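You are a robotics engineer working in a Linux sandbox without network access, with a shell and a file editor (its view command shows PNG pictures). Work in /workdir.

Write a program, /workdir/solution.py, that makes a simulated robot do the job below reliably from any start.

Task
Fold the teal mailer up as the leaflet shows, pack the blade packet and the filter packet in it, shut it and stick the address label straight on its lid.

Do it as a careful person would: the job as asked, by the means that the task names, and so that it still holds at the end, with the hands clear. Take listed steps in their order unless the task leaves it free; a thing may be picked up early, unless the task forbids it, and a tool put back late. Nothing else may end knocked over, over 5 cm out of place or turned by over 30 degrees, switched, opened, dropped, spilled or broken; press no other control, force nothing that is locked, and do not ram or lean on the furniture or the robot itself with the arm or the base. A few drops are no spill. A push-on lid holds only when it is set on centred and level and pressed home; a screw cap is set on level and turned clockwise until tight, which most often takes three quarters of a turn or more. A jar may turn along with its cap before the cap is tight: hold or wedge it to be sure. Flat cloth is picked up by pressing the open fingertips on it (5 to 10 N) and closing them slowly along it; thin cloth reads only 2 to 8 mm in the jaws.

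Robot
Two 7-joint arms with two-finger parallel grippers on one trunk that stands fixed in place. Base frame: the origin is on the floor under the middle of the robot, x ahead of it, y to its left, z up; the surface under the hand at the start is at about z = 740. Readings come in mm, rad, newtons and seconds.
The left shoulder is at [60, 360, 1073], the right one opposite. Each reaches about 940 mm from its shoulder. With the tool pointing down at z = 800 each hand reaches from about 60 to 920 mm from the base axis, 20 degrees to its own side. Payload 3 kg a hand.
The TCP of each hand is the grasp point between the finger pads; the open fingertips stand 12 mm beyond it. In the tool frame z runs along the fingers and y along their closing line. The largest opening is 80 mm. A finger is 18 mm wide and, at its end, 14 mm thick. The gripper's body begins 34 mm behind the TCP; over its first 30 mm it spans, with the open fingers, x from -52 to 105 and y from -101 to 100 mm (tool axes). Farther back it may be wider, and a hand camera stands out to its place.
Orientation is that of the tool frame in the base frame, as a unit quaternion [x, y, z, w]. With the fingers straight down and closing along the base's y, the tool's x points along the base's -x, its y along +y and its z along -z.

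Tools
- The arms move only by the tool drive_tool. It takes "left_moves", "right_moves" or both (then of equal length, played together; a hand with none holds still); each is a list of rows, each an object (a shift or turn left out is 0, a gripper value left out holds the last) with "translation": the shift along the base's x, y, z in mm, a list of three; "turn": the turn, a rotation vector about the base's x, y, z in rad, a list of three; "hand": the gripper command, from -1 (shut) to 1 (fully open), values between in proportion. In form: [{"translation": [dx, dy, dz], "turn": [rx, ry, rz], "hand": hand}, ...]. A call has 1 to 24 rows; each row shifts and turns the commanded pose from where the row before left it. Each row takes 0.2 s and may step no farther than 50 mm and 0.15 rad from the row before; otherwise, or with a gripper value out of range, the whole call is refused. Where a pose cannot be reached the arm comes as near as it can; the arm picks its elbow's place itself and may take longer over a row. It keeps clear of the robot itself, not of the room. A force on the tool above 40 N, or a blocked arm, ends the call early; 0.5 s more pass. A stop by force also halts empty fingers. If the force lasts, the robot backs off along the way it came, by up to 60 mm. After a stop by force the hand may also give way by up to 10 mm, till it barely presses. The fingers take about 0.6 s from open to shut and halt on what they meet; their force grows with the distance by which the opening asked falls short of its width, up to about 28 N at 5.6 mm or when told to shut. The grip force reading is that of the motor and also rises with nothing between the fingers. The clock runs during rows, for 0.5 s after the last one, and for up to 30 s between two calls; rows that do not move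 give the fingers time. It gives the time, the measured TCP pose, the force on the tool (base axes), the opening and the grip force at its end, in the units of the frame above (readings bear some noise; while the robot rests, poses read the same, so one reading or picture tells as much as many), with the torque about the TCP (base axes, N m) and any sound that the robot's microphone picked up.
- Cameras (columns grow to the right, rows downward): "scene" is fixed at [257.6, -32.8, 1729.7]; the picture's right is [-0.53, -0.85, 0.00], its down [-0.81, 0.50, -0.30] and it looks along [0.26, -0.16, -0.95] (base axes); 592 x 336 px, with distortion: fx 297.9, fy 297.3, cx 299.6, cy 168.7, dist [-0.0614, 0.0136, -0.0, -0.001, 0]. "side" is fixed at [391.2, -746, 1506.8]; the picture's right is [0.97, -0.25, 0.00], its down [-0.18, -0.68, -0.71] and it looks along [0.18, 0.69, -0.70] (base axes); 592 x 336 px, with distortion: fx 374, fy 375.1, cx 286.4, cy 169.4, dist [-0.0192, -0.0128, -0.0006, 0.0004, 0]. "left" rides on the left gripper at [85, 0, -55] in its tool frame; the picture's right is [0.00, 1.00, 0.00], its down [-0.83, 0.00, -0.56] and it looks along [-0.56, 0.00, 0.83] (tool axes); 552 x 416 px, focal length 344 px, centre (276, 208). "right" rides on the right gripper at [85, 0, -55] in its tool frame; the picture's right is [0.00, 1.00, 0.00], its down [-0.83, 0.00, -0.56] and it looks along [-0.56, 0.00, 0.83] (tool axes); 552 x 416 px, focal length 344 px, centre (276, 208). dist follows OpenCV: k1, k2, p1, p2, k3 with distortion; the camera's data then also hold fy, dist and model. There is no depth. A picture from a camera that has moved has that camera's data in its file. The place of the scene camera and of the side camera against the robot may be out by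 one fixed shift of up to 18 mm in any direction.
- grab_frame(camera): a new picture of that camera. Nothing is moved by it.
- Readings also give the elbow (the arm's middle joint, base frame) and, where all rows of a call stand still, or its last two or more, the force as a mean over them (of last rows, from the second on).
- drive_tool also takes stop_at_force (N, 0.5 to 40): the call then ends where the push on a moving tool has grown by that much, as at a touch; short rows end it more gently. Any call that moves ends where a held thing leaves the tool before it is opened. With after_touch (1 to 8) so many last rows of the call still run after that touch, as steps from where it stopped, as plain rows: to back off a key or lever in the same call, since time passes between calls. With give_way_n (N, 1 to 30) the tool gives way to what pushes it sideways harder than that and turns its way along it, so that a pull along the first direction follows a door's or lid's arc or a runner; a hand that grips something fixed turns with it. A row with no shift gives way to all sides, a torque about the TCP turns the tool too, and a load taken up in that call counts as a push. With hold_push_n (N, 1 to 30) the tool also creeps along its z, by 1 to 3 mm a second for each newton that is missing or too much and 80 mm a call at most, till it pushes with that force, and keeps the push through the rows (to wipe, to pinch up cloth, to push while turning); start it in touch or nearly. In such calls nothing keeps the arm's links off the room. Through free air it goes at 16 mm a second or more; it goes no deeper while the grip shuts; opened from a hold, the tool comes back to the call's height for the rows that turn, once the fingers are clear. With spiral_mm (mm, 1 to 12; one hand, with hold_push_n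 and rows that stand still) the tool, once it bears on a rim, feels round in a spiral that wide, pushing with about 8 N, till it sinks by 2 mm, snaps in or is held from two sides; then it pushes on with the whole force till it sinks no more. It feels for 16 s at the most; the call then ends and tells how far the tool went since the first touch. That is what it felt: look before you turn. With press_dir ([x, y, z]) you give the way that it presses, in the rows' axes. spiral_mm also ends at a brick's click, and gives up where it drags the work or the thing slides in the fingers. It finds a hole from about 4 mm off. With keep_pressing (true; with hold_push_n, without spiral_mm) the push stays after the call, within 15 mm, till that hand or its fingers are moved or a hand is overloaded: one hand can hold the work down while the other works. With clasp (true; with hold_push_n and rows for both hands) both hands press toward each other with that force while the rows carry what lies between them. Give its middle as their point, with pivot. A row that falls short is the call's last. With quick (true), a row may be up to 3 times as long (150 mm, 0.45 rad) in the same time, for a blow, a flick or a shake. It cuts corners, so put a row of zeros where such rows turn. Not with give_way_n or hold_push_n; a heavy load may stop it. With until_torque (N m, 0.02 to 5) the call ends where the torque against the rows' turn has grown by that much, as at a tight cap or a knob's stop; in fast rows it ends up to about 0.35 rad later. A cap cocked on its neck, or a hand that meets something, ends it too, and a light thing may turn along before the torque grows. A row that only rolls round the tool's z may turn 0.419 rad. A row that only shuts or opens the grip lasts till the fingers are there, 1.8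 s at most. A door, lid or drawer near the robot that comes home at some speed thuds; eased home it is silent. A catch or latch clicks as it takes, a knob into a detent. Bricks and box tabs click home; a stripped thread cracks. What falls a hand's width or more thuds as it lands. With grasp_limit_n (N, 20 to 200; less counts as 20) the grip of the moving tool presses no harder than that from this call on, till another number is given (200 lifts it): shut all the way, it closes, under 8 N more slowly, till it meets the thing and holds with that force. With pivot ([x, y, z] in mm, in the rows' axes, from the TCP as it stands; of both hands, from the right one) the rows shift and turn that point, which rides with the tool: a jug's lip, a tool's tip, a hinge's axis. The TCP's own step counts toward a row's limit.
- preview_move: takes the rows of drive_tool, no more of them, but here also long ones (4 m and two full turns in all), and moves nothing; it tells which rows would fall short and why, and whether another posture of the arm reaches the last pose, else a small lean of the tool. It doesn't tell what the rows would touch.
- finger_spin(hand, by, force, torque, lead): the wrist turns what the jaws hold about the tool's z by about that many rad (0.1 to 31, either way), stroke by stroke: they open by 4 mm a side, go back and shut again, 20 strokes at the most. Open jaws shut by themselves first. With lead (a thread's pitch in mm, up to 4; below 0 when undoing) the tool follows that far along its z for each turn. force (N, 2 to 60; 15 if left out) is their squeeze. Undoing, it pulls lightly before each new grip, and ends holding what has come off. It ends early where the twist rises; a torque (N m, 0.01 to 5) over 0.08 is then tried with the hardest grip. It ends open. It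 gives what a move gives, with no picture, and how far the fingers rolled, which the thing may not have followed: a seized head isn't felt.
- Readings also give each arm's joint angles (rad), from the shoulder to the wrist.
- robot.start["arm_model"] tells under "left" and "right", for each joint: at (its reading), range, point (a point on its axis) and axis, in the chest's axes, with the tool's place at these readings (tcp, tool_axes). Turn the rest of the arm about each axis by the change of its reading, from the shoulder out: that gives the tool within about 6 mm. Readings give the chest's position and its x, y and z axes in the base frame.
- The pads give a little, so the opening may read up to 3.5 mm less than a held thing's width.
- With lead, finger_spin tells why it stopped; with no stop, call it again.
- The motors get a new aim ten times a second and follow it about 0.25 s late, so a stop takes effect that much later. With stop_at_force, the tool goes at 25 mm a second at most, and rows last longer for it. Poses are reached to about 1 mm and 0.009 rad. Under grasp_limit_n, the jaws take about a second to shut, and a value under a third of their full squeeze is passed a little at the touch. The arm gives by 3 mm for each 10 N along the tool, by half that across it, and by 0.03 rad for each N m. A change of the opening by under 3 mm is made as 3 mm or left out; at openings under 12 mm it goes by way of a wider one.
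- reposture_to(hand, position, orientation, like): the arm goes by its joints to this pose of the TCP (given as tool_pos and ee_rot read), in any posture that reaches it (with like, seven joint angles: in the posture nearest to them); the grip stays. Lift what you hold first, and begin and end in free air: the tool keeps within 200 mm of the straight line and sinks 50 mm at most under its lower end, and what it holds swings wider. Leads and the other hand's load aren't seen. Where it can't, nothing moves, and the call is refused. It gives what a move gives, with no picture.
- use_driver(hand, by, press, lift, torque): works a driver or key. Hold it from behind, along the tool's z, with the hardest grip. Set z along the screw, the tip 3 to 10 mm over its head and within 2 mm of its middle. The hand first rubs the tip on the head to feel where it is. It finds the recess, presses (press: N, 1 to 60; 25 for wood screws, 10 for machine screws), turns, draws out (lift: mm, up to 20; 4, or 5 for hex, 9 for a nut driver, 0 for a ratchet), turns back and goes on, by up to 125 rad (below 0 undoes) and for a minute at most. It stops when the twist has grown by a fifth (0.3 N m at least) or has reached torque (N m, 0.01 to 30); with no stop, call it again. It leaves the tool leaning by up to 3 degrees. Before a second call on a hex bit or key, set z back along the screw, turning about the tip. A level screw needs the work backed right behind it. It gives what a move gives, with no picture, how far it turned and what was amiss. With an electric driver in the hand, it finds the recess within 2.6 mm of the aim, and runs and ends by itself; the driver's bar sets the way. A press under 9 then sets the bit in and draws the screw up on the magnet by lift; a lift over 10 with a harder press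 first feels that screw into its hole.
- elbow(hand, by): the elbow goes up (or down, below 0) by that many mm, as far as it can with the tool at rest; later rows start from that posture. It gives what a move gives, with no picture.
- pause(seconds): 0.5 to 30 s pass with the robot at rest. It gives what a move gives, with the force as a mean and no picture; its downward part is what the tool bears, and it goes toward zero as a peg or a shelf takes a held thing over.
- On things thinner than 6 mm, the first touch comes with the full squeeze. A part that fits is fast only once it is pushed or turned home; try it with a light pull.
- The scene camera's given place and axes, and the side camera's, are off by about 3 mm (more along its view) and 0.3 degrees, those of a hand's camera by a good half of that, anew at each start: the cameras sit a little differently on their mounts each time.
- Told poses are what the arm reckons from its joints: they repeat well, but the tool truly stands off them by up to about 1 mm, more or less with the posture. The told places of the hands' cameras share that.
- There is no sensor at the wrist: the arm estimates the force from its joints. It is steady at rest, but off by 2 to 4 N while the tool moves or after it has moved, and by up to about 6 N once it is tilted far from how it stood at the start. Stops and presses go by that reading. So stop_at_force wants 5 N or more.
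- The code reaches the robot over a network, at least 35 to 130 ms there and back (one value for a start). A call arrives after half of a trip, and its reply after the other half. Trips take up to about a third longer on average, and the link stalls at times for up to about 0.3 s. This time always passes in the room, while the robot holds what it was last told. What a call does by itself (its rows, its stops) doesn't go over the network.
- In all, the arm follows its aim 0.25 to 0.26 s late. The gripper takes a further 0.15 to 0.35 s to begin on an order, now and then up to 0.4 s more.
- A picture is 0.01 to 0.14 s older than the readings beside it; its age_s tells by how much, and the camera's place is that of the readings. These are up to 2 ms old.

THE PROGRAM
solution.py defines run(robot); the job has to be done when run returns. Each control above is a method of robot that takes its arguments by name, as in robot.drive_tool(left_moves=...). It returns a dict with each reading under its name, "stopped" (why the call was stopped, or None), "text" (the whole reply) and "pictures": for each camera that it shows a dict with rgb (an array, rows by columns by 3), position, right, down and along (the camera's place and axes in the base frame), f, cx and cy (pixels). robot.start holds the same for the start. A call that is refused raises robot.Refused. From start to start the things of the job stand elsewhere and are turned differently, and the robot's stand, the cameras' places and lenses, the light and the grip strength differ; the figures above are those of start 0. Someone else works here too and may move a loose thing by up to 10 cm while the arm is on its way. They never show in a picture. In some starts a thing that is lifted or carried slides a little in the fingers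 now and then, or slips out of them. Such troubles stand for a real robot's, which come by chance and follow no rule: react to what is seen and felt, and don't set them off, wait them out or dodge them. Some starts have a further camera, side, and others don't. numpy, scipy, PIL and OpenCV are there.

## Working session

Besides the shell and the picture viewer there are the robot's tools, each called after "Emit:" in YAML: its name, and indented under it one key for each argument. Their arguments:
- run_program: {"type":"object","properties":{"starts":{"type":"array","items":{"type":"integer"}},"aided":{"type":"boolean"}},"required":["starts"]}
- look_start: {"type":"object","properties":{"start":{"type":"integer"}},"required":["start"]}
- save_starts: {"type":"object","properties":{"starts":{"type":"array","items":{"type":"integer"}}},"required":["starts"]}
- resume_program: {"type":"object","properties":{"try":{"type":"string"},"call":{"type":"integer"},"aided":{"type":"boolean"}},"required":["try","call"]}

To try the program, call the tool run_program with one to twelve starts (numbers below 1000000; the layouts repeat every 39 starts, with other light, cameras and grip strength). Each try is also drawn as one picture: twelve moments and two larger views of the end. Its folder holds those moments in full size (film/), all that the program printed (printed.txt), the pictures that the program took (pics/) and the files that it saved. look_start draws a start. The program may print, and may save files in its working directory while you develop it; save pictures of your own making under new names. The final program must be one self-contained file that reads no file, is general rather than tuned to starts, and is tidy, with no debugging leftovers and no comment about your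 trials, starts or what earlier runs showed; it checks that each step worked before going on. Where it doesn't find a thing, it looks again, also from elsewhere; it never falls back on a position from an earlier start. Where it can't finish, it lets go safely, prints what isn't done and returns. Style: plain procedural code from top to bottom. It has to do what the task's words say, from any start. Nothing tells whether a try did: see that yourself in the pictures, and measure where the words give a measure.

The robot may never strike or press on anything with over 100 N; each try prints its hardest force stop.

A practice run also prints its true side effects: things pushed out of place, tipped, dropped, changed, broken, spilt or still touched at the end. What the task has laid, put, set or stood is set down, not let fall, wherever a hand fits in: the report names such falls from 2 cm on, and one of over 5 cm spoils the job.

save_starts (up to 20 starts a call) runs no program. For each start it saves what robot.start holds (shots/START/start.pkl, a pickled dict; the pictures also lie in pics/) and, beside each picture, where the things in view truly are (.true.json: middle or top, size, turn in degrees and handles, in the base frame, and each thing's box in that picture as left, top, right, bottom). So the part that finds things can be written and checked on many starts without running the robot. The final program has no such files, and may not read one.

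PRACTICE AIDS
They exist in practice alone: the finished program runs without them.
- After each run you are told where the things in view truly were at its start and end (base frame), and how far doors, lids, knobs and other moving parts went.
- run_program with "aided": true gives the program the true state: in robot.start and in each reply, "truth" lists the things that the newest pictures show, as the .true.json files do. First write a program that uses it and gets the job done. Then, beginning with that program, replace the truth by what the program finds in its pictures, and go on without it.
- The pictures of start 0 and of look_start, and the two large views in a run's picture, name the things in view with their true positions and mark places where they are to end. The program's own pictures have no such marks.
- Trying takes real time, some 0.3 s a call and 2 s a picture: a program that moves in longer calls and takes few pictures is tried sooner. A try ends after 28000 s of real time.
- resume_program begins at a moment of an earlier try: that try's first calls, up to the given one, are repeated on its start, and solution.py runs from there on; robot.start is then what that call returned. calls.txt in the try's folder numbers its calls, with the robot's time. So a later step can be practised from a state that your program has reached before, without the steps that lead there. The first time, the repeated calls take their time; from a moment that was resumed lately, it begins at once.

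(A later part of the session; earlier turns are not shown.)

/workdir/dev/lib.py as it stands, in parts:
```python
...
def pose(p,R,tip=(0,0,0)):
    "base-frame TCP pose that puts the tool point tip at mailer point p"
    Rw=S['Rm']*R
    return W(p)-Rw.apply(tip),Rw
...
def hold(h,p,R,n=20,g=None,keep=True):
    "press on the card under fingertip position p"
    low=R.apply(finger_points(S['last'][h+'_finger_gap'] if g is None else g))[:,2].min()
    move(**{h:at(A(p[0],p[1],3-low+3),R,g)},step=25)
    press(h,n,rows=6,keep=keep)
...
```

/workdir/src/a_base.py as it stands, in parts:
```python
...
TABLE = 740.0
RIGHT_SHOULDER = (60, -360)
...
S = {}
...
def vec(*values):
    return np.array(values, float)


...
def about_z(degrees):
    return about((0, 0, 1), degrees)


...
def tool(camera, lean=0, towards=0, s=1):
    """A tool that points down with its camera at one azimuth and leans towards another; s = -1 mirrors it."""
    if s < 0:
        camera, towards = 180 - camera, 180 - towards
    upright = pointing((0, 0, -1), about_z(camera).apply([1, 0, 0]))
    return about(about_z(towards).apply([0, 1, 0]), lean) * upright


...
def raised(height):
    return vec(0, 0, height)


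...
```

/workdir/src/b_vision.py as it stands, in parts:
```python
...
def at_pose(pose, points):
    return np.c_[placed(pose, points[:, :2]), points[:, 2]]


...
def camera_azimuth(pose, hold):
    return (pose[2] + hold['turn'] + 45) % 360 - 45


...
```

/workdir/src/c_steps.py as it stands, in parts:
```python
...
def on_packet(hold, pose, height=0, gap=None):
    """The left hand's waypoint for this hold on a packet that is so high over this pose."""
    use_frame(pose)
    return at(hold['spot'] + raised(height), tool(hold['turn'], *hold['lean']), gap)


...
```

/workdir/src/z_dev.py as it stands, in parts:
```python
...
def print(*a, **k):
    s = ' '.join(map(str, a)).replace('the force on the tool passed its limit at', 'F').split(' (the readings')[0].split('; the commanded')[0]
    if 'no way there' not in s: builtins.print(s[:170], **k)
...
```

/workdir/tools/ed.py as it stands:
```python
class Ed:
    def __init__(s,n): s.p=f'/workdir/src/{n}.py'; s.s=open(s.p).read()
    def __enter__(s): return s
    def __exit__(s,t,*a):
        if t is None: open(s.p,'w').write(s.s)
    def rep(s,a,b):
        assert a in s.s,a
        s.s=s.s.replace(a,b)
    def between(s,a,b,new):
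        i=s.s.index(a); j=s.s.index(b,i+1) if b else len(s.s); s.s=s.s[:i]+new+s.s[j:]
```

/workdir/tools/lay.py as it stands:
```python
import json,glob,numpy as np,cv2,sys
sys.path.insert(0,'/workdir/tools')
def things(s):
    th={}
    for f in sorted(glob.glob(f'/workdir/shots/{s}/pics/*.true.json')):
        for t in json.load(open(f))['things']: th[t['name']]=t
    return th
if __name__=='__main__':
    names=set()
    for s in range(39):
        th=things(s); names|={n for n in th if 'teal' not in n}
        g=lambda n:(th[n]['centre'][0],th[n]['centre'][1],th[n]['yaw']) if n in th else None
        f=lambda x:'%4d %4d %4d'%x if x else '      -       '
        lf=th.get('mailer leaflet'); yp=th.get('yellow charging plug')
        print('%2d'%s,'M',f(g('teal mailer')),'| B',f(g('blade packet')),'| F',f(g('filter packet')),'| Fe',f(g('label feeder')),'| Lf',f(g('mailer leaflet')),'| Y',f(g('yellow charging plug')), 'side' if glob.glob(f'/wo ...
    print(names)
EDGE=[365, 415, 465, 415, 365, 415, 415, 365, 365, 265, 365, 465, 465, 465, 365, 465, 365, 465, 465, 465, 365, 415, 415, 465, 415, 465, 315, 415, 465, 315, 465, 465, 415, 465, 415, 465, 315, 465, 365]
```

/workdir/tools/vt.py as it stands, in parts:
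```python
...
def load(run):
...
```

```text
truly, at the end (base frame, mm): teal mailer middle [538.0, -42.0, 741.0], turned 87.0 degrees; blade packet middle [511.0, -39.0, 751.0], turned 87.0 degrees; teal mailer inside top [534.0, -42.0, 743.0], turned 87.0 degrees; filter packet middle [554.0, -42.0, 751.0], turned -93.0 degrees; address label middle [537.0, -21.0, 799.0], turned -93.0 degrees; teal mailer left wall top middle [533.0, -128.0, 800.0], turned to 88.2 degrees (shut 90.0, open 0.0); teal mailer right wall top middle [543.0, 43.0, 800.0], turned to 88.2 degrees (shut 90.0, open 0.0); teal mailer left outer wall middle [533.0, -131.0, 771.0], turned to 89.5 degrees (shut 90.0, open 0.0); teal mailer left lid wing middle [533.0, -118.0, 776.0], turned to 92.7 degrees (shut 90.0, open 0.0); teal mailer right outer wall middle [543.0, 46.0, 771.0], turned to 89.5 degrees (shut 90.0, open 0.0); teal mailer left inner wall middle [533.0, -124.0, 771.0], turned to 91.1 degrees (shut 90.0, open 0.0); teal mailer left front ear middle [564.0, -129.0, 769.0], turned to 89.5 degrees (shut 90.0, open 0.0); teal mailer right lid wing middle [542.0, 34.0, 776.0], turned to 90.7 degrees (shut 90.0, open 0.0); teal mailer right inner wall middle [543.0, 39.0, 771.0], turned to 91.1 degrees (shut 90.0, open 0.0); teal mailer left back ear middle [504.0, -126.0, 769.0], turned to 89.5 degrees (shut 90.0, open 0.0); teal mailer right back ear middle [513.0, 44.0, 769.0], turned to 89.5 degrees (shut 90.0, open 0.0)
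truly, parts that move: teal mailer right front ear turns from 90 (shut) to 0 (open) degrees: -0 at the start, -58.2 to 149.4 on the way, 89.5 at the end; teal mailer left inner wall turns from 90 (shut) to 0 (open) degrees: 0 at the start, 0 to 109.3 on the way, 91.1 at the end; teal mailer right wall top turns from 90 (shut) to 0 (open) degrees: 0 at the start, -0.5 to 98.5 on the way, 88.2 at the end; teal mailer right outer wall turns from 90 (shut) to 0 (open) degrees: -0 at the start, -1.8 to 90.4 on the way, 89.5 at the end; teal mailer front wall turns from 90 (shut) to 0 (open) degrees: 0 at the start, 0 to 154.7 on the way, 89.3 at the end; teal mailer right inner wall turns from 90 (shut) to 0 (open) degrees: 0 at the start, -0.4 to 110.4 on the way, 91.1 at the end; teal mailer left wall top turns from 90 (shut) to 0 (open) degrees: 0 at the start, 0 to 99.1 on the way, 88.2 at the end; teal mailer left outer wall turns from 90 (shut) to 0 (open) degrees: -0 at the start, -0 to 90.4 on the way, 89.5 at the end
The mailer is folded, packed, shut and labelled.

start 798: the program ran to its end; ended at 1062 s after 505 calls; force stops 0; side effects: none; picture: runs/079_start798/film.png
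truly, at the start (base frame, mm): teal mailer middle [614.0, -49.0, 741.0], turned -81.0 degrees; blade packet middle [684.0, 180.0, 748.0], turned 119.0 degrees; teal mailer inside top [618.0, -48.0, 743.0], turned -81.0 degrees; filter packet middle [548.0, 260.0, 748.0], turned -124.0 degrees; address label middle [693.0, -324.0, 815.0], turned -94.0 degrees; teal mailer right front ear middle [551.0, -169.0, 741.0], turned to -0.0 degrees (shut 90.0, open 0.0); teal mailer right inner wall middle [643.0, -228.0, 741.0], turned to 0.0 degrees (shut 90.0, open 0.0); teal mailer right wall top middle [638.0, -197.0, 741.0], turned to 0.0 degrees (shut 90.0, open 0.0); teal mailer left inner wall middle [585.0, 130.0, 741.0], turned to 0.0 degrees (shut 90.0, open 0.0); teal mailer right outer wall middle [633.0, -165.0, 741.0], turned to -0.0 degrees (shut 90.0, open 0.0); label feeder middle [738.0, -327.0, 777.0], turned -94.0 degrees; teal mailer left wall top middle [590.0, 99.0, 741.0], turned to 0.0 degrees (shut 90.0, open 0.0); teal mailer left outer wall middle [595.0, 67.0, 741.0], turned to -0.0 degrees (shut 90.0, open 0.0); red charging lead middle [603.0, 455.0, 743.0]; teal mailer front wall middle [532.0, -62.0, 741.0], turned to 0.0 degrees (shut 90.0, open 0.0); teal mailer right back ear middle [712.0, -143.0, 741.0], turned to 0.0 degrees (shut 90.0, open 0.0)
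truly, at the end (base frame, mm): teal mailer middle [535.0, -42.0, 741.0], turned 87.0 degrees; blade packet middle [506.0, -41.0, 751.0], turned 87.0 degrees; teal mailer inside top [531.0, -42.0, 743.0], turned 87.0 degrees; filter packet middle [549.0, -42.0, 751.0], turned -93.0 degrees; address label middle [532.0, -24.0, 799.0], turned -93.0 degrees; teal mailer left wall top middle [530.0, -128.0, 800.0], turned to 89.3 degrees (shut 90.0, open 0.0); teal mailer right wall top middle [540.0, 43.0, 800.0], turned to 89.7 degrees (shut 90.0, open 0.0); teal mailer left outer wall middle [530.0, -131.0, 771.0], turned to 89.5 degrees (shut 90.0, open 0.0); teal mailer left lid wing middle [530.0, -118.0, 776.0], turned to 92.3 degrees (shut 90.0, open 0.0); teal mailer right outer wall middle [540.0, 46.0, 771.0], turned to 89.5 degrees (shut 90.0, open 0.0); teal mailer left front ear middle [561.0, -129.0, 769.0], turned to 89.5 degrees (shut 90.0, open 0.0); teal mailer left inner wall middle [530.0, -124.0, 771.0], turned to 90.0 degrees (shut 90.0, open 0.0); teal mailer right lid wing middle [538.0, 34.0, 776.0], turned to 91.2 degrees (shut 90.0, open 0.0); teal mailer right inner wall middle [539.0, 39.0, 771.0], turned to 89.6 degrees (shut 90.0, open 0.0); teal mailer right back ear middle [510.0, 44.0, 769.0], turned to 89.5 degrees (shut 90.0, open 0.0); teal mailer left back ear middle [500.0, -126.0, 769.0], turned to 89.5 degrees (shut 90.0, open 0.0)
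truly, parts that move: teal mailer right front ear turns from 90 (shut) to 0 (open) degrees: -0 at the start, -52.7 to 149.5 on the way, 89.5 at the end; teal mailer right inner wall turns from 90 (shut) to 0 (open) degrees: 0 at the start, -0.1 to 104.6 on the way, 89.6 at the end; teal mailer right wall top turns from 90 (shut) to 0 (open) degrees: 0 at the start, -0.1 to 99.1 on the way, 89.7 at the end; teal mailer left inner wall turns from 90 (shut) to 0 (open) degrees: 0 at the start, 0 to 109.5 on the way, 90 at the end; teal mailer right outer wall turns from 90 (shut) to 0 (open) degrees: -0 at the start, -0.6 to 90.4 on the way, 89.5 at the end; teal mailer left wall top turns from 90 (shut) to 0 (open) degrees: 0 at the start, 0 to 99.1 on the way, 89.3 at the end; teal mailer left outer wall turns from 90 (shut) to 0 (open) degrees: -0 at the start, -0 to 90.5 on the way, 89.5 at the end; teal mailer front wall turns from 90 (shut) to 0 (open) degrees: 0 at the start, 0 to 153.1 on the way, 89.2 at the end
The mailer is folded, packed, shut and labelled.

start 799: the program ran to its end; ended at 979 s after 458 calls; force stops 0; side effects: none; picture: runs/079_start799/film.png
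truly, at the start (base frame, mm): teal mailer middle [587.0, 2.0, 741.0], turned -52.0 degrees; blade packet middle [676.0, 278.0, 748.0], turned 6.0 degrees; teal mailer inside top [590.0, 4.0, 743.0], turned -52.0 degrees; filter packet middle [555.0, 288.0, 748.0], turned -15.0 degrees; address label middle [700.0, -352.0, 815.0], turned -98.0 degrees; teal mailer right front ear middle [590.0, -134.0, 741.0], turned to -0.0 degrees (shut 90.0, open 0.0); teal mailer right inner wall middle [699.0, -141.0, 741.0], turned to 0.0 degrees (shut 90.0, open 0.0); red charging lead middle [603.0, 355.0, 743.0]; teal mailer right wall top middle [679.0, -116.0, 741.0], turned to 0.0 degrees (shut 90.0, open 0.0); teal mailer left lid wing middle [656.0, 181.0, 741.0], turned to 0.0 degrees (shut 90.0, open 0.0); teal mailer left back ear middle [584.0, 137.0, 741.0], turned to 0.0 degrees (shut 90.0, open 0.0); teal mailer right outer wall middle [659.0, -91.0, 741.0], turned to -0.0 degrees (shut 90.0, open 0.0); label feeder middle [745.0, -358.0, 777.0], turned -98.0 degrees; teal mailer left inner wall middle [474.0, 144.0, 741.0], turned to 0.0 degrees (shut 90.0, open 0.0); teal mailer left wall top middle [494.0, 119.0, 741.0], turned to 0.0 degrees (shut 90.0, open 0.0); yellow charging plug middle [724.0, 331.0, 746.0], turned -90.0 degrees
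truly, at the end (base frame, mm): teal mailer middle [546.0, -42.0, 741.0], turned 88.0 degrees; blade packet middle [516.0, -41.0, 751.0], turned -91.0 degrees; teal mailer inside top [542.0, -42.0, 743.0], turned 88.0 degrees; filter packet middle [557.0, -42.0, 751.0], turned 88.0 degrees; address label middle [544.0, -23.0, 799.0], turned -92.0 degrees; teal mailer left wall top middle [543.0, -127.0, 800.0], turned to 89.6 degrees (shut 90.0, open 0.0); teal mailer right wall top middle [549.0, 43.0, 800.0], turned to 89.4 degrees (shut 90.0, open 0.0); teal mailer left outer wall middle [543.0, -131.0, 771.0], turned to 89.5 degrees (shut 90.0, open 0.0); teal mailer left lid wing middle [543.0, -118.0, 776.0], turned to 92.1 degrees (shut 90.0, open 0.0); teal mailer right outer wall middle [549.0, 46.0, 771.0], turned to 89.5 degrees (shut 90.0, open 0.0); teal mailer left inner wall middle [543.0, -124.0, 771.0], turned to 89.7 degrees (shut 90.0, open 0.0); teal mailer left front ear middle [574.0, -128.0, 769.0], turned to 89.5 degrees (shut 90.0, open 0.0); teal mailer right lid wing middle [548.0, 34.0, 776.0], turned to 91.1 degrees (shut 90.0, open 0.0); teal mailer left back ear middle [513.0, -126.0, 769.0], turned to 89.5 degrees (shut 90.0, open 0.0); teal mailer right inner wall middle [549.0, 39.0, 771.0], turned to 89.9 degrees (shut 90.0, open 0.0); teal mailer right back ear middle [519.0, 44.0, 769.0], turned to 89.5 degrees (shut 90.0, open 0.0)
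truly, parts that move: teal mailer right front ear turns from 90 (shut) to 0 (open) degrees: -0 at the start, -53.2 to 152.1 on the way, 89.5 at the end; teal mailer right inner wall turns from 90 (shut) to 0 (open) degrees: 0 at the start, 0 to 109.4 on the way, 89.9 at the end; teal mailer right wall top turns from 90 (shut) to 0 (open) degrees: 0 at the start, -0.1 to 99 on the way, 89.4 at the end; teal mailer left lid wing turns from 90 (shut) to 0 (open) degrees: 0 at the start, 0 to 155 on the way, 92.1 at the end; teal mailer left back ear turns from 90 (shut) to 0 (open) degrees: 0 at the start, -0.2 to 135.3 on the way, 89.5 at the end; teal mailer right outer wall turns from 90 (shut) to 0 (open) degrees: -0 at the start, -0.3 to 90.5 on the way, 89.5 at the end; teal mailer left inner wall turns from 90 (shut) to 0 (open) degrees: 0 at the start, 0 to 109.2 on the way, 89.7 at the end; teal mailer left wall top turns from 90 (shut) to 0 (open) degrees: 0 at the start, 0 to 98.9 on the way, 89.6 at the end
The mailer is folded, packed, shut and labelled.

start 800: the program ran to its end; ended at 998 s after 486 calls; force stops 0; side effects: none; picture: runs/079_start800/film.png
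truly, at the start (base frame, mm): teal mailer middle [539.0, 8.0, 741.0], turned -118.0 degrees; blade packet middle [593.0, 264.0, 748.0], turned -23.0 degrees; teal mailer inside top [542.0, 6.0, 743.0], turned -118.0 degrees; filter packet middle [730.0, 193.0, 748.0], turned -96.0 degrees; address label middle [685.0, -400.0, 815.0], turned -108.0 degrees; label feeder middle [728.0, -414.0, 777.0], turned -108.0 degrees; teal mailer right lid wing middle [639.0, -156.0, 741.0], turned to 0.0 degrees (shut 90.0, open 0.0); teal mailer right back ear middle [561.0, -126.0, 741.0], turned to 0.0 degrees (shut 90.0, open 0.0); teal mailer left inner wall middle [623.0, 169.0, 741.0], turned to 0.0 degrees (shut 90.0, open 0.0); teal mailer left wall top middle [608.0, 141.0, 741.0], turned to 0.0 degrees (shut 90.0, open 0.0); teal mailer left outer wall middle [593.0, 112.0, 741.0], turned to -0.0 degrees (shut 90.0, open 0.0); teal mailer left front ear middle [517.0, 142.0, 741.0], turned to -0.0 degrees (shut 90.0, open 0.0); teal mailer right inner wall middle [454.0, -153.0, 741.0], turned to 0.0 degrees (shut 90.0, open 0.0); yellow charging plug middle [624.0, 331.0, 746.0], turned -90.0 degrees; teal mailer right wall top middle [469.0, -125.0, 741.0], turned to 0.0 degrees (shut 90.0, open 0.0); teal mailer left back ear middle [661.0, 66.0, 741.0], turned to 0.0 degrees (shut 90.0, open 0.0)
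truly, at the end (base frame, mm): teal mailer middle [539.0, -42.0, 741.0], turned 87.0 degrees; blade packet middle [509.0, -40.0, 751.0], turned -93.0 degrees; teal mailer inside top [535.0, -42.0, 743.0], turned 87.0 degrees; filter packet middle [548.0, -43.0, 751.0], turned 86.0 degrees; address label middle [539.0, -22.0, 799.0], turned -93.0 degrees; teal mailer left wall top middle [534.0, -127.0, 800.0], turned to 89.3 degrees (shut 90.0, open 0.0); teal mailer right wall top middle [544.0, 43.0, 800.0], turned to 89.8 degrees (shut 90.0, open 0.0); teal mailer left outer wall middle [533.0, -130.0, 771.0], turned to 89.5 degrees (shut 90.0, open 0.0); teal mailer left lid wing middle [533.0, -118.0, 776.0], turned to 91.1 degrees (shut 90.0, open 0.0); teal mailer right outer wall middle [544.0, 46.0, 771.0], turned to 89.5 degrees (shut 90.0, open 0.0); teal mailer left inner wall middle [534.0, -123.0, 771.0], turned to 90.0 degrees (shut 90.0, open 0.0); teal mailer right lid wing middle [542.0, 34.0, 776.0], turned to 92.1 degrees (shut 90.0, open 0.0); teal mailer left front ear middle [564.0, -129.0, 769.0], turned to 89.5 degrees (shut 90.0, open 0.0); teal mailer right inner wall middle [543.0, 39.0, 771.0], turned to 89.5 degrees (shut 90.0, open 0.0); teal mailer right back ear middle [514.0, 45.0, 769.0], turned to 89.5 degrees (shut 90.0, open 0.0); teal mailer left back ear middle [504.0, -125.0, 769.0], turned to 89.5 degrees (shut 90.0, open 0.0)
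truly, parts that move: teal mailer right lid wing turns from 90 (shut) to 0 (open) degrees: 0 at the start, 0 to 155.2 on the way, 92.1 at the end; teal mailer right back ear turns from 90 (shut) to 0 (open) degrees: 0 at the start, -0.8 to 135.6 on the way, 89.5 at the end; teal mailer left inner wall turns from 90 (shut) to 0 (open) degrees: 0 at the start, 0 to 108.1 on the way, 90 at the end; teal mailer left wall top turns from 90 (shut) to 0 (open) degrees: 0 at the start, 0 to 98.8 on the way, 89.3 at the end; teal mailer left outer wall turns from 90 (shut) to 0 (open) degrees: -0 at the start, -0 to 90.4 on the way, 89.5 at the end; teal mailer left front ear turns from 90 (shut) to 0 (open) degrees: -0 at the start, -57.8 to 150.6 on the way, 89.5 at the end; teal mailer right inner wall turns from 90 (shut) to 0 (open) degrees: 0 at the start, -0.4 to 110.4 on the way, 89.5 at the end; teal mailer right wall top turns from 90 (shut) to 0 (open) degrees: 0 at the start, -0.6 to 99 on the way, 89.8 at the end
The mailer is folded, packed, shut and labelled.

start 801: the program ran to its end; ended at 1032 s after 515 calls; force stops 0; side effects: none; picture: runs/079_start801/film.png
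truly, at the start (base frame, mm): teal mailer middle [502.0, -49.0, 741.0], turned -92.0 degrees; blade packet middle [590.0, 250.0, 748.0], turned -26.0 degrees; teal mailer inside top [506.0, -49.0, 743.0], turned -92.0 degrees; filter packet middle [743.0, 135.0, 748.0], turned -97.0 degrees; address label middle [601.0, -378.0, 815.0], turned -93.0 degrees; teal mailer right back ear middle [579.0, -160.0, 741.0], turned to 0.0 degrees (shut 90.0, open 0.0); teal mailer right inner wall middle [495.0, -230.0, 741.0], turned to 0.0 degrees (shut 90.0, open 0.0); teal mailer right wall top middle [496.0, -198.0, 741.0], turned to 0.0 degrees (shut 90.0, open 0.0); teal mailer right outer wall middle [497.0, -166.0, 741.0], turned to -0.0 degrees (shut 90.0, open 0.0); teal mailer right lid wing middle [663.0, -153.0, 741.0], turned to 0.0 degrees (shut 90.0, open 0.0); label feeder middle [646.0, -380.0, 777.0], turned -93.0 degrees; teal mailer left inner wall middle [509.0, 133.0, 741.0], turned to 0.0 degrees (shut 90.0, open 0.0); teal mailer right front ear middle [416.0, -154.0, 741.0], turned to -0.0 degrees (shut 90.0, open 0.0); red charging lead middle [553.0, 355.0, 743.0]; yellow charging plug middle [674.0, 331.0, 746.0], turned -90.0 degrees; teal mailer back wall middle [585.0, -52.0, 741.0], turned to -0.0 degrees (shut 90.0, open 0.0)
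truly, at the end (base frame, mm): teal mailer middle [535.0, -41.0, 741.0], turned 87.0 degrees; blade packet middle [505.0, -40.0, 751.0], turned -94.0 degrees; teal mailer inside top [531.0, -41.0, 743.0], turned 87.0 degrees; filter packet middle [547.0, -41.0, 751.0], turned -93.0 degrees; address label middle [535.0, -23.0, 799.0], turned -93.0 degrees; teal mailer left wall top middle [531.0, -126.0, 800.0], turned to 88.8 degrees (shut 90.0, open 0.0); teal mailer right wall top middle [540.0, 44.0, 800.0], turned to 89.5 degrees (shut 90.0, open 0.0); label feeder middle [646.0, -380.0, 777.0], turned -93.0 degrees; teal mailer left outer wall middle [531.0, -129.0, 771.0], turned to 89.5 degrees (shut 90.0, open 0.0); teal mailer left lid wing middle [531.0, -118.0, 776.0], turned to 90.1 degrees (shut 90.0, open 0.0); teal mailer right outer wall middle [540.0, 48.0, 771.0], turned to 89.5 degrees (shut 90.0, open 0.0); teal mailer right lid wing middle [539.0, 35.0, 776.0], turned to 92.8 degrees (shut 90.0, open 0.0); teal mailer left inner wall middle [531.0, -122.0, 771.0], turned to 90.5 degrees (shut 90.0, open 0.0); teal mailer left front ear middle [562.0, -127.0, 769.0], turned to 89.5 degrees (shut 90.0, open 0.0); teal mailer right inner wall middle [540.0, 41.0, 771.0], turned to 89.8 degrees (shut 90.0, open 0.0); teal mailer right back ear middle [510.0, 46.0, 769.0], turned to 89.5 degrees (shut 90.0, open 0.0)
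truly, parts that move: teal mailer right back ear turns from 90 (shut) to 0 (open) degrees: 0 at the start, -0.8 to 135.9 on the way, 89.5 at the end; teal mailer right inner wall turns from 90 (shut) to 0 (open) degrees: 0 at the start, -0.1 to 107.7 on the way, 89.8 at the end; teal mailer right wall top turns from 90 (shut) to 0 (open) degrees: 0 at the start, -0.2 to 99.1 on the way, 89.5 at the end; teal mailer right outer wall turns from 90 (shut) to 0 (open) degrees: -0 at the start, -1.3 to 90.5 on the way, 89.5 at the end; teal mailer right lid wing turns from 90 (shut) to 0 (open) degrees: 0 at the start, 0 to 156 on the way, 92.8 at the end; teal mailer left inner wall turns from 90 (shut) to 0 (open) degrees: 0 at the start, 0 to 110.2 on the way, 90.5 at the end; teal mailer right front ear turns from 90 (shut) to 0 (open) degrees: -0 at the start, -49.1 to 149.1 on the way, 89.5 at the end; teal mailer back wall turns from 90 (shut) to 0 (open) degrees: -0 at the start, -0.1 to 134.6 on the way, 91.3 at the end
The mailer is folded, packed, shut and labelled.

start 802: the program ran to its end; ended at 1029 s after 509 calls; force stops 0; side effects: none; picture: runs/079_start802/film.png
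truly, at the start (base frame, mm): teal mailer middle [595.0, -57.0, 741.0], turned -65.0 degrees; blade packet middle [566.0, 318.0, 748.0], turned 147.0 degrees; teal mailer inside top [598.0, -55.0, 743.0], turned -65.0 degrees; filter packet middle [781.0, 197.0, 748.0], turned -73.0 degrees; address label middle [725.0, -316.0, 815.0], turned -62.0 degrees; teal mailer right front ear middle [567.0, -190.0, 741.0], turned to -0.0 degrees (shut 90.0, open 0.0); teal mailer front wall middle [520.0, -92.0, 741.0], turned to 0.0 degrees (shut 90.0, open 0.0); teal mailer right outer wall middle [644.0, -164.0, 741.0], turned to -0.0 degrees (shut 90.0, open 0.0); teal mailer right wall top middle [658.0, -193.0, 741.0], turned to 0.0 degrees (shut 90.0, open 0.0); teal mailer right inner wall middle [672.0, -222.0, 741.0], turned to 0.0 degrees (shut 90.0, open 0.0); red charging lead middle [553.0, 405.0, 743.0]; yellow charging plug middle [674.0, 381.0, 746.0], turned -90.0 degrees; teal mailer left inner wall middle [518.0, 108.0, 741.0], turned to 0.0 degrees (shut 90.0, open 0.0); label feeder middle [765.0, -295.0, 777.0], turned -62.0 degrees; teal mailer left wall top middle [532.0, 79.0, 741.0], turned to 0.0 degrees (shut 90.0, open 0.0); teal mailer right back ear middle [715.0, -121.0, 741.0], turned to 0.0 degrees (shut 90.0, open 0.0)
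truly, at the end (base frame, mm): teal mailer middle [536.0, -40.0, 741.0], turned 87.0 degrees; blade packet middle [507.0, -39.0, 751.0], turned 88.0 degrees; teal mailer inside top [532.0, -40.0, 743.0], turned 87.0 degrees; filter packet middle [550.0, -40.0, 751.0], turned 87.0 degrees; address label middle [536.0, -20.0, 799.0], turned -92.0 degrees; teal mailer left wall top middle [531.0, -125.0, 800.0], turned to 88.7 degrees (shut 90.0, open 0.0); teal mailer right wall top middle [541.0, 45.0, 800.0], turned to 88.8 degrees (shut 90.0, open 0.0); teal mailer left outer wall middle [531.0, -128.0, 771.0], turned to 89.5 degrees (shut 90.0, open 0.0); teal mailer left lid wing middle [531.0, -116.0, 776.0], turned to 91.4 degrees (shut 90.0, open 0.0); teal mailer right outer wall middle [541.0, 49.0, 771.0], turned to 89.5 degrees (shut 90.0, open 0.0); teal mailer left inner wall middle [532.0, -121.0, 771.0], turned to 90.6 degrees (shut 90.0, open 0.0); teal mailer right lid wing middle [539.0, 37.0, 776.0], turned to 91.4 degrees (shut 90.0, open 0.0); teal mailer left front ear middle [562.0, -126.0, 769.0], turned to 89.5 degrees (shut 90.0, open 0.0); teal mailer right inner wall middle [540.0, 42.0, 771.0], turned to 90.5 degrees (shut 90.0, open 0.0); teal mailer right back ear middle [511.0, 47.0, 769.0], turned to 89.5 degrees (shut 90.0, open 0.0); teal mailer left back ear middle [502.0, -123.0, 769.0], turned to 89.5 degrees (shut 90.0, open 0.0)
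truly, parts that move: teal mailer right front ear turns from 90 (shut) to 0 (open) degrees: -0 at the start, -52.3 to 150 on the way, 89.5 at the end; teal mailer front wall turns from 90 (shut) to 0 (open) degrees: 0 at the start, 0 to 153 on the way, 89.3 at the end; teal mailer right outer wall turns from 90 (shut) to 0 (open) degrees: -0 at the start, -1.4 to 90.4 on the way, 89.5 at the end; teal mailer right wall top turns from 90 (shut) to 0 (open) degrees: 0 at the start, -0.5 to 99 on the way, 88.8 at the end; teal mailer right inner wall turns from 90 (shut) to 0 (open) degrees: 0 at the start, -0.3 to 107.6 on the way, 90.5 at the end; teal mailer left inner wall turns from 90 (shut) to 0 (open) degrees: 0 at the start, 0 to 108.5 on the way, 90.6 at the end; teal mailer left wall top turns from 90 (shut) to 0 (open) degrees: 0 at the start, 0 to 99 on the way, 88.7 at the end; teal mailer right back ear turns from 90 (shut) to 0 (open) degrees: 0 at the start, -0.9 to 135.2 on the way, 89.5 at the end
Trying from elsewhere: reposture_to was refused: it found no way there; nothing moved
Trying from elsewhere: reposture_to was refused: it found no way there; nothing moved
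Trying from elsewhere: reposture_to was refused: it found no way there; nothing moved
Trying from elsewhere: reposture_to was refused: it found no way there; nothing moved
Trying from elsewhere: reposture_to was refused: it found no way there; nothing moved
Trying from elsewhere: reposture_to was refused: it found no way there; nothing moved
The mailer is folded, packed, shut and labelled.

start 803: the program ran to its end; ended at 184 s after 119 calls; force stops 0; side effects: none; picture: runs/079_start803/film.png
truly, at the start (base frame, mm): teal mailer middle [630.0, -22.0, 741.0], turned 52.0 degrees; blade packet middle [664.0, 245.0, 748.0], turned -87.0 degrees; teal mailer inside top [626.0, -19.0, 743.0], turned 52.0 degrees; filter packet middle [853.0, 243.0, 748.0], turned 180.0 degrees; address label middle [696.0, -330.0, 815.0], turned -90.0 degrees; teal mailer left inner wall middle [519.0, -166.0, 741.0], turned to 0.0 degrees (shut 90.0, open 0.0); teal mailer left wall top middle [538.0, -141.0, 741.0], turned to 0.0 degrees (shut 90.0, open 0.0); teal mailer left outer wall middle [558.0, -115.0, 741.0], turned to -0.0 degrees (shut 90.0, open 0.0); teal mailer left back ear middle [499.0, -58.0, 741.0], turned to 0.0 degrees (shut 90.0, open 0.0); yellow charging plug middle [724.0, 381.0, 746.0], turned -90.0 degrees; teal mailer left front ear middle [628.0, -158.0, 741.0], turned to -0.0 degrees (shut 90.0, open 0.0); red charging lead middle [603.0, 405.0, 743.0]; teal mailer right lid wing middle [559.0, 157.0, 741.0], turned to 0.0 degrees (shut 90.0, open 0.0); yellow charging plug middle [724.0, 429.0, 746.0], turned -90.0 degrees; teal mailer right back ear middle [631.0, 114.0, 741.0], turned to 0.0 degrees (shut 90.0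, open 0.0); teal mailer left lid wing middle [439.0, 1.0, 741.0], turned to 0.0 degrees (shut 90.0, open 0.0)
truly, at the end (base frame, mm): teal mailer middle [630.0, -22.0, 741.0], turned 52.0 degrees; blade packet middle [580.0, 247.0, 748.0], turned 0.0 degrees; teal mailer inside top [626.0, -19.0, 743.0], turned 52.0 degrees; filter packet middle [844.0, 241.0, 748.0], turned 180.0 degrees; address label middle [696.0, -330.0, 815.0], turned -90.0 degrees; teal mailer left front ear middle [628.0, -158.0, 741.0], turned to -0.0 degrees (shut 90.0, open 0.0); label feeder middle [742.0, -330.0, 777.0], turned -90.0 degrees; teal mailer right lid wing middle [559.0, 157.0, 741.0], turned to 0.0 degrees (shut 90.0, open 0.0); teal mailer left inner wall middle [519.0, -166.0, 741.0], turned to 0.0 degrees (shut 90.0, open 0.0); teal mailer left wall top middle [538.0, -141.0, 741.0], turned to 0.0 degrees (shut 90.0, open 0.0); teal mailer left outer wall middle [558.0, -115.0, 741.0], turned to -0.0 degrees (shut 90.0, open 0.0); teal mailer right back ear middle [631.0, 114.0, 741.0], turned to 0.0 degrees (shut 90.0, open 0.0); red charging lead middle [603.0, 405.0, 743.0]; yellow charging plug middle [724.0, 381.0, 746.0], turned -90.0 degrees; teal mailer front wall middle [695.0, -72.0, 741.0], turned to 0.0 degrees (shut 90.0, open 0.0); teal mailer right inner wall middle [740.0, 122.0, 741.0], turned to 0.0 degrees (shut 90.0, open 0.0)
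truly, parts that move: teal mailer left inner wall turns from 90 (shut) to 0 (open) degrees: 0 at the start, 0 to 0 on the way, 0 at the end; teal mailer left wall top turns from 90 (shut) to 0 (open) degrees: 0 at the start, 0 to 0 on the way, 0 at the end; teal mailer left outer wall turns from 90 (shut) to 0 (open) degrees: -0 at the start, -0 to -0 on the way, -0 at the end; teal mailer left back ear turns from 90 (shut) to 0 (open) degrees: 0 at the start, 0 to 0 on the way, 0 at the end; teal mailer left front ear turns from 90 (shut) to 0 (open) degrees: -0 at the start, -0 to -0 on the way, -0 at the end; teal mailer right lid wing turns from 90 (shut) to 0 (open) degrees: 0 at the start, 0 to 0 on the way, 0 at the end; teal mailer right back ear turns from 90 (shut) to 0 (open) degrees: 0 at the start, 0 to 0 on the way, 0 at the end; teal mailer left lid wing turns from 90 (shut) to 0 (open) degrees: 0 at the start, 0 to 0 on the way, 0 at the end
Trouble with making room by the filter packet: a pose was out of reach
While backing off: a pose was out of reach
Trying from elsewhere: a pose was out of reach
Trouble with making room by the filter packet: a pose was out of reach
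Trouble with making room by the filter packet: a pose was out of reach
While backing off: a pose was out of reach
Trying from elsewhere: a pose was out of reach
Trouble with making room by the filter packet: a pose was out of reach
While backing off: a pose was out of reach
Trying from elsewhere: a pose was out of reach
Trouble with making room by the filter packet: a pose was out of reach
While backing off: a pose was out of reach
Trouble with making room by the filter packet: a pose was out of reach
While backing off: a pose was out of reach
Trying from elsewhere: a pose was out of reach
Stopped (gave up on making room by the filter packet). Not done: folding the mailer, packing it, shutting it, labelling it.
```

```bash
cd /workdir; sed -n 96,135p src/b_vision.py; sed -n 204,250p src/b_vision.py; sed -n 268,314p src/b_vision.py; sed -n 1,60p runs/079_start803/calls.txt | awk '{printf "%s:%s ", $1, substr($4,1,5)}'; ls -d runs/*start{23,62,101,140,179,218}
```

```text
def photograph(hand):
    picture = S['robot'].grab_frame(camera=hand)['pictures'][hand]
    view = {**picture, 'hand': hand, 'gap': float(reading(hand, 'finger_gap'))}
    return {**view, 'balance': colour_balance(view)}


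def stand_by(hand, x, y, out=240):
    """Take a hand up to its own side of this place, with its camera looking at it."""
    R = tool(OUTWARD[hand] * 90)
    repose(hand, (vec(np.clip(x, 430, 600), y + OUTWARD[hand] * out, TABLE + 322), R), LOOKING)


def views_from_both_sides(x, y):
    rise(HANDS)
    for hand in HANDS:
        stand_by(hand, x, y)
    move({hand: shifted(hand, gap=80) for hand in HANDS}, rest=3)
    S['views'] = [photograph(hand) for hand in HANDS]
    return S['views']


def view_from_above(hand, x, y):
    use_frame((0, 0, 0))
    R = tool(-OUTWARD[hand] * 90, 34, OUTWARD[hand] * 90)
    repose(hand, at(vec(x, y, 440) + R.apply(FINGERTIP - CAMERA_PLACE), R), SURVEYING)
    grip(hand, 80)
    return photograph(hand)


def survey(x):
    left, right = (view_from_above(hand, x, OUTWARD[hand] * 370) for hand in HANDS)
    views = [left, right] + views_from_both_sides(x - 60, 0)
    read_blank(views)
    read_edge(views)
    read_label([right], vec(S['edge'] + 280, -350, -90), 180)
    for name in PACKETS:
        read_packet(name, [left, views[2]], vec(S['edge'] + 240, 240, 0), 220)
    read_clutter([views[2], left])

# ---------------------------------------------------------------- room for the hand

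def grid(u0, u1, v0, v1, z):
    u, v = np.meshgrid(np.linspace(u0, u1, int((u1 - u0) / 7) + 2), np.linspace(v0, v1, int((v1 - v0) / 7) + 2))
    return np.c_[u.ravel(), v.ravel(), np.full(u.size, z)]


def at_pose(pose, points):
    return np.c_[placed(pose, points[:, :2]), points[:, 2]]


def packet_points(name, height):
    length, width = PACKETS[name]
    return grid(-length / 2, length / 2, -width / 2, width / 2, height)


def hand_points(gap):
    """Points on the underside of a hand, from the middle of its fingertips, in tool axes."""
    wrist = [(45 * np.cos(a), 45 * np.sin(a), -back) for a in np.arange(0, 6.2, 0.4) for back in (112, 170, 230)]
    return np.vstack([grid(-10, 10, gap / 2, gap / 2 + 14, 0), grid(-10, 10, -gap / 2 - 14, -gap / 2, 0),
                      grid(-10, 10, gap / 2 + 26, gap / 2 + 26, -34), grid(-10, 10, -gap / 2 - 26, -gap / 2 - 26, -34),
                      grid(-12, 12, -95, 95, -46), grid(-21, 21, -103, 103, -55), grid(-52, -24, -20, 20, -50),
                      grid(68, 106, -16, 16, -54), wrist])


def surroundings(name):
    """Points (x, y, height) on everything but this packet."""
    other, = set(PACKETS) - {name}
    card = []
    for panel, (R, t) in panel_frames(S['folds']).items():
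        outline = np.float32(PANELS[panel][3])
        (u0, v0), (u1, v1) = outline.min(0), outline.max(0)
        card += [t + R @ p + raised(CARD / 2) for p in grid(u0, u1, v0, v1, 0)
                 if cv2.pointPolygonTest(outline, tuple(p[:2]), True) > -1]
    return np.vstack([S['clutter'], at_pose(S['pose'][other], packet_points(other, 18)),
                      at_pose(S['pose']['mailer'], np.array(card))])


def clearance(points, things):
    """How far these points stay beside or above the things, up to 14 mm; height counts threefold."""
    low, high = points.min(0)[:2] - 14, points.max(0)[:2] + 14
    things = things[((things[:, :2] > low) & (things[:, :2] < high)).all(1)]
    gaps = np.maximum(cdist(points[:, :2], things[:, :2]) - 3, 3 * (points[:, 2:] - things[:, 2]))
    return gaps.min(initial=14) - 0.02 * (gaps < 0).sum()


def holds(name, plain):

def camera_azimuth(pose, hold):
    return (pose[2] + hold['turn'] + 45) % 360 - 45


def room_for(hold, pose, things):
    """The clearance of the left hand when it holds a packet at this pose; none where its wrist can't turn so far."""
    if not 20 < camera_azimuth(pose, hold) < 250:
        return -99
    hand = tool(hold['turn'], *hold['lean']).apply(hand_points(hold['gap'])) + hold['spot']
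    return clearance(at_pose(pose, hand), things)


def best_hold(ways, pose, things):
    """Of these ways to hold a packet, the one that leaves most room, and that room."""
    rated = [(hold, room_for(hold, pose, things)) for hold in ways]
    return max(rated, key=lambda pair: pair[1] - pair[0]['drawback'] - abs(camera_azimuth(pose, pair[0]) - 135) / 200)


def roomier_spot(name, hold):
    """A pose near a packet to which it can be dragged with this hold, and where it is easiest to grip."""
    things, pose = surroundings(name), S['pose'][name]

    def room(step):
        on_way = [min(clearance(at_pose(pose + k * step, packet_points(name, 0)), things) + 6,
                      room_for(hold, pose + k * step, things)) for k in (0.3, 0.6, 1)]
        off_edge = pose[0] + step[0] - S['edge'] - 60
        return min(*on_way, off_edge, best_hold(holds(name, False), pose + step, things)[1]) - step[0] / 100

    return pose + max((about_z(a).apply([far, 0, 0]) for a in range(0, 360, 30) for far in (45, 90)), key=room)


def free_spot(name, hold):
    """A pose beside the lane at which a packet can be set down with this hold and be taken up again for packing."""
    things, best = surroundings(name), (3, None)
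    yaw = 180 if hold['turn'] in (0, 270) else 0
    xs = S['edge'] + np.arange(75, 300, 12)
    for y in S['lane'] + np.arange(262, 420, 12):
        for x in xs if name == 'blade' else xs[::-1]:
            pose = vec(x, y, yaw)
            room = clearance(at_pose(pose, packet_points(name, 0)), things)
            if room > best[0]:
                room = min(room, room_for(hold, pose, things) + 4, best_hold(holds(name, True), pose, things)[1] + 4)
                best = max(best, (room, pose), key=lambda pair: pair[0])
    if best[1] is None:
        raise Trouble(f'there is no room for the {name} packet')
    return best[1]
1:repos 2:drive 3:grab_ 4:repos 5:drive 6:grab_ 7:repos 8:repos 9:drive 10:grab_ 11:grab_ 12:repos 13:drive 14:grab_ 15:drive 16:grab_ 17:drive 18:drive 19:drive 20:drive 21:drive 22:drive 23:drive 24:drive 25:drive 26:grab_ 27:drive 28:repos 29:drive 30:grab_ 31:drive 32:grab_ 33:drive 34:drive 35:drive 36:drive 37:drive 38:drive 39:drive 40:repos 41:repos 42:drive 43:grab_ 44:grab_ 45:repos 46:drive 47:grab_ 48:drive 49:grab_ 50:drive 51:drive 52:drive 53:drive 54:drive 55:repos 56:repos 57:drive 58:grab_ 59:grab_ 60:repos runs/047_start23
runs/048_start23
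runs/049_start23
runs/053_start23
runs/054_start23
runs/071_start218ls: cannot access 'runs/*start62': No such file or directory
ls: cannot access 'runs/*start101': No such file or directory
ls: cannot access 'runs/*start140': No such file or directory
ls: cannot access 'runs/*start179': No such file or directory
```

View /workdir/runs/079_start803/film.png

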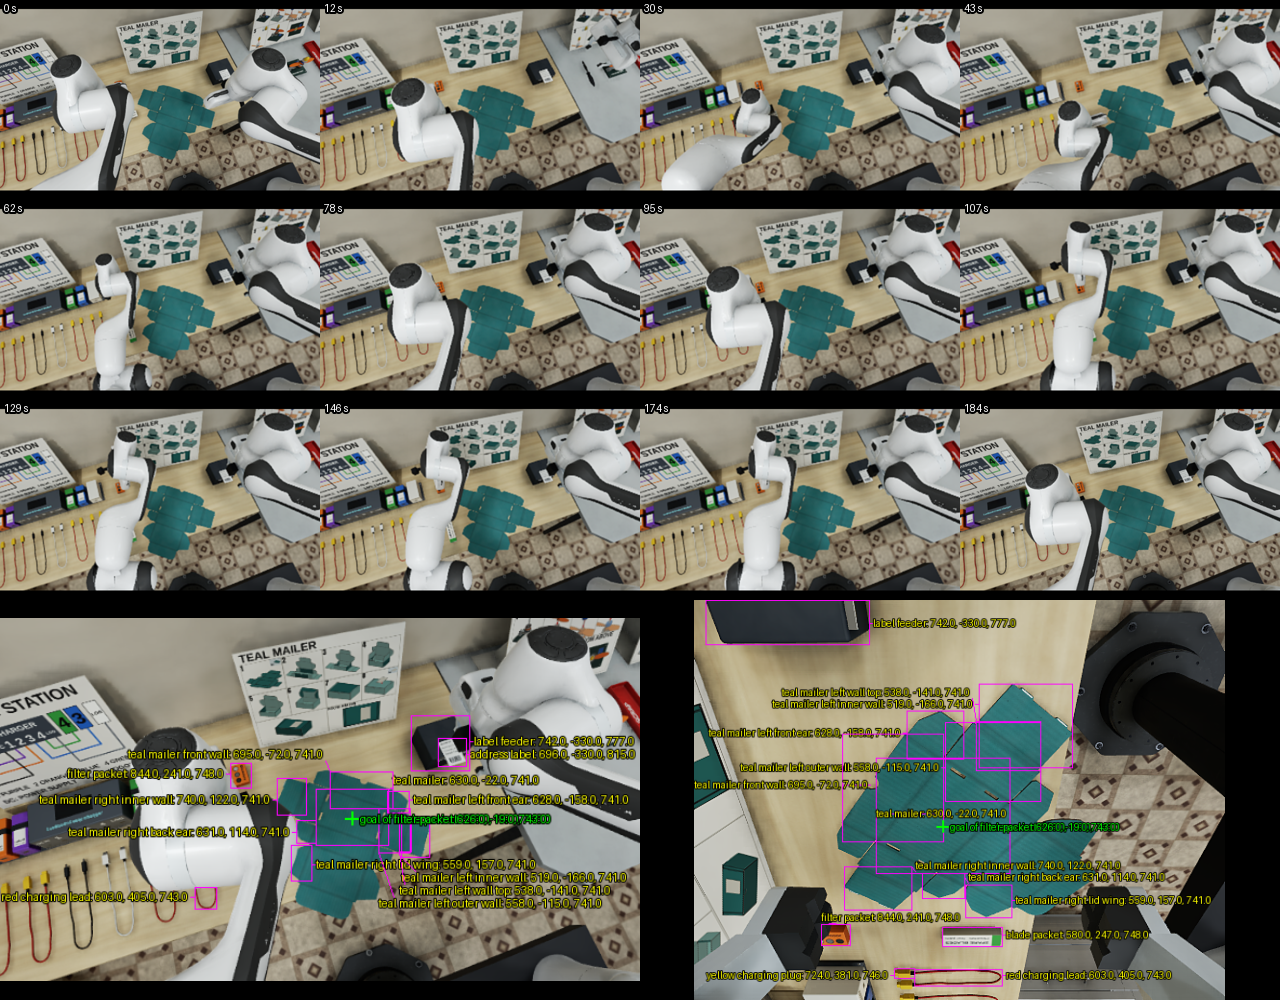

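```bash
cd /workdir; grep -n "RIGHT_SHOULDER" src/*.py; PYTHONPATH=tools python - <<'E'
from ed import Ed
with Ed('a_base') as e:
    e.rep('''RIGHT_SHOULDER = (60, -360)
''','''SHOULDER = {'left': (60, 360, 1073), 'right': (60, -360, 1073)}
''')
with Ed('b_vision') as e:
    e.rep('''def room_for(hold, pose, things):
    """The clearance of the left hand when it holds a packet at this pose; none where its wrist can't turn so far."""
    if not 20 < camera_azimuth(pose, hold) < 250:
        return -99
''','''def stretch(hold, pose):
    """How far the left wrist is from its shoulder in this hold; it lies 88 mm beside the tool's axis."""
    along = (about_z(pose[2]) * tool(hold['turn'], *hold['lean'])).apply([0, 0, 1])
    arm = at_pose(pose, hold['spot'][None])[0] + raised(TABLE) - 222 * along - SHOULDER['left']
    return np.hypot(arm @ along, np.linalg.norm(np.cross(arm, along)) - 88)


def room_for(hold, pose, things):
    """The clearance of the left hand when it holds a packet at this pose; none where it can't turn or reach so far."""
    if not 20 < camera_azimuth(pose, hold) < 250 or stretch(hold, pose) > 702:
        return -99
''')
E
cat > /tmp/k3.py <<'E'
import sys,pickle,numpy as np
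sys.path.insert(0,'tools'); from kin import *
for f in('a_base','a_fit','b_vision','c_steps'): exec(open(f'src/{f}.py').read())
st=pickle.load(open('shots/9/start.pkl','rb')); A=Arm(st['arm_model']['left'])
for x in (800,830,845,853,865,890):
  for lean in (0,18):
    h={'spot':vec(0,0,6),'turn':0,'lean':(lean,0)}; pose=vec(x,243,180); w=on_packet(h,pose)
    q,e=A.ik(w[0],w[1].as_matrix(),np.array([0,1.0,0,1.0,0,1.0,-0.8]),it=80); print(x,lean,round(stretch(h,pose)),round(e,1),q.round(2))
E
python /tmp/k3.py; sed -n '/^def in_reach/,/^def peel_label/p' src/c_steps.py
```

```text
src/a_base.py:16:RIGHT_SHOULDER = (60, -360)
src/c_steps.py:658:    dx, dy = S['pose']['label'][:2] - RIGHT_SHOULDER
800 0 669 0.0 [ 0.23  1.07 -0.11  1.21  0.13  0.86  0.1 ]
800 18 614 0.0 [ 0.3   0.96 -0.15  1.56  0.16  0.33  0.09]
830 0 699 0.1 [ 0.21  1.21 -0.11  0.94  0.12  0.99  0.11]
830 18 643 0.0 [ 0.28  1.04 -0.15  1.39  0.14  0.41  0.1 ]
845 0 713 0.1 [ 0.19  1.33 -0.11  0.72  0.12  1.1   0.11]
845 18 658 0.0 [ 0.27  1.09 -0.15  1.29  0.14  0.46  0.1 ]
853 0 721 2.3 [ 0.15  1.47 -0.02  0.47  0.02  1.21  0.14]
853 18 665 0.0 [ 0.26  1.12 -0.15  1.24  0.14  0.48  0.1 ]
865 0 733 21.2 [ 0.14  1.31  0.    0.75 -0.    1.07  0.14]
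865 18 677 0.0 [ 0.25  1.17 -0.15  1.15  0.14  0.53  0.11]
890 0 758 38.9 [ 0.14  1.49  0.    0.42 -0.    1.22  0.14]
890 18 701 0.0 [ 0.23  1.29 -0.14  0.9   0.13  0.65  0.12]
def in_reach(hand, way):
    rows, _ = rows_for({hand: way}, 20, 1)
    return 'out of reach' not in S['robot'].preview_move(**{f'{hand}_moves': rows[hand][:24]})['text']


def come_to_label():
    """Find a skew of the right hand, across the line from its shoulder, at which its wrist can take the label.

    Gives the hand's attitude to the label and the arm's posture for laying it on."""
    dx, dy = S['pose']['label'][:2] - RIGHT_SHOULDER
    bearing = S['pose']['label'][2] + 90 - np.degrees(np.arctan2(dy, dx))
    for skew in sorted((-30, -42, 0, 10), key=lambda skew: abs(bearing + 1.25 * skew) < 24):
        camera, peeling, laying = (0, PEELING, PEELING) if skew < 0 else (180, PEELING_FROM_OUTSIDE, LAYING_TURNED)
        R = about(about_u(-40).apply([0, 0, 1]), skew) * tool(camera, 50, -90)
        try:
            repose('right', at(vec(0, -40, 200), R), peeling)
        except Trouble:
            continue
        if in_reach('right', [at(vec(0, v, z), R) for v, z in ((-52, 90), (-52, 68), (-20, 68), (-10, 200))]):
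            return R, laying
    raise Trouble('the label is out of reach')


def peel_label():
```

```bash
cd /workdir; PYTHONPATH=tools python - <<'E'
from ed import Ed
with Ed('b_vision') as e:
    e.rep('> 702:','> 705:')
    e.rep('[(0, 0), (15, 0), (15, 90), (15, 180), (15, 270)]]','[(0, 0), (15, 0), (15, 90), (15, 180), (15, 270), (30, 180)]]')
with Ed('c_steps') as e:
    e.rep("- RIGHT_SHOULDER","- SHOULDER['right'][:2]")
E
python - <<'E'
import sys; sys.path.insert(0,'/workdir/tools')
from lay import things
import numpy as np
for k in range(39):
    t=things(k)
    for n in ('blade packet','filter packet'):
        if n in t and np.hypot(t[n]['centre'][0]-60,t[n]['centre'][1]-360)>750: print(k,n,t[n]['centre'],t[n]['yaw'])
E
cat > /tmp/stop.py <<'E'

def fold_mailer(): raise SystemExit
_run2 = run
def run(robot):
    try: _run2(robot)
    except SystemExit: print('test end')
_come = come_over
def come_over(name, ways):
    h = _come(name, ways); print(name, np.round(S['pose'][name]), h['turn'], h['lean'], h['gap'], round(stretch(h, S['pose'][name]))); return h
E
tools/mkdev /tmp/stop.py
```

```text
1 filter packet [784.0, 69.0, 748.0] -18.0
13 blade packet [840.0, 194.0, 748.0] 27.0
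15 filter packet [817.0, 286.0, 748.0] 141.0
23 filter packet [853.0, 243.0, 748.0] 180.0
24 filter packet [793.0, 122.0, 748.0] -174.0
37 filter packet [803.0, 149.0, 748.0] -179.0
1941 solution.py
```

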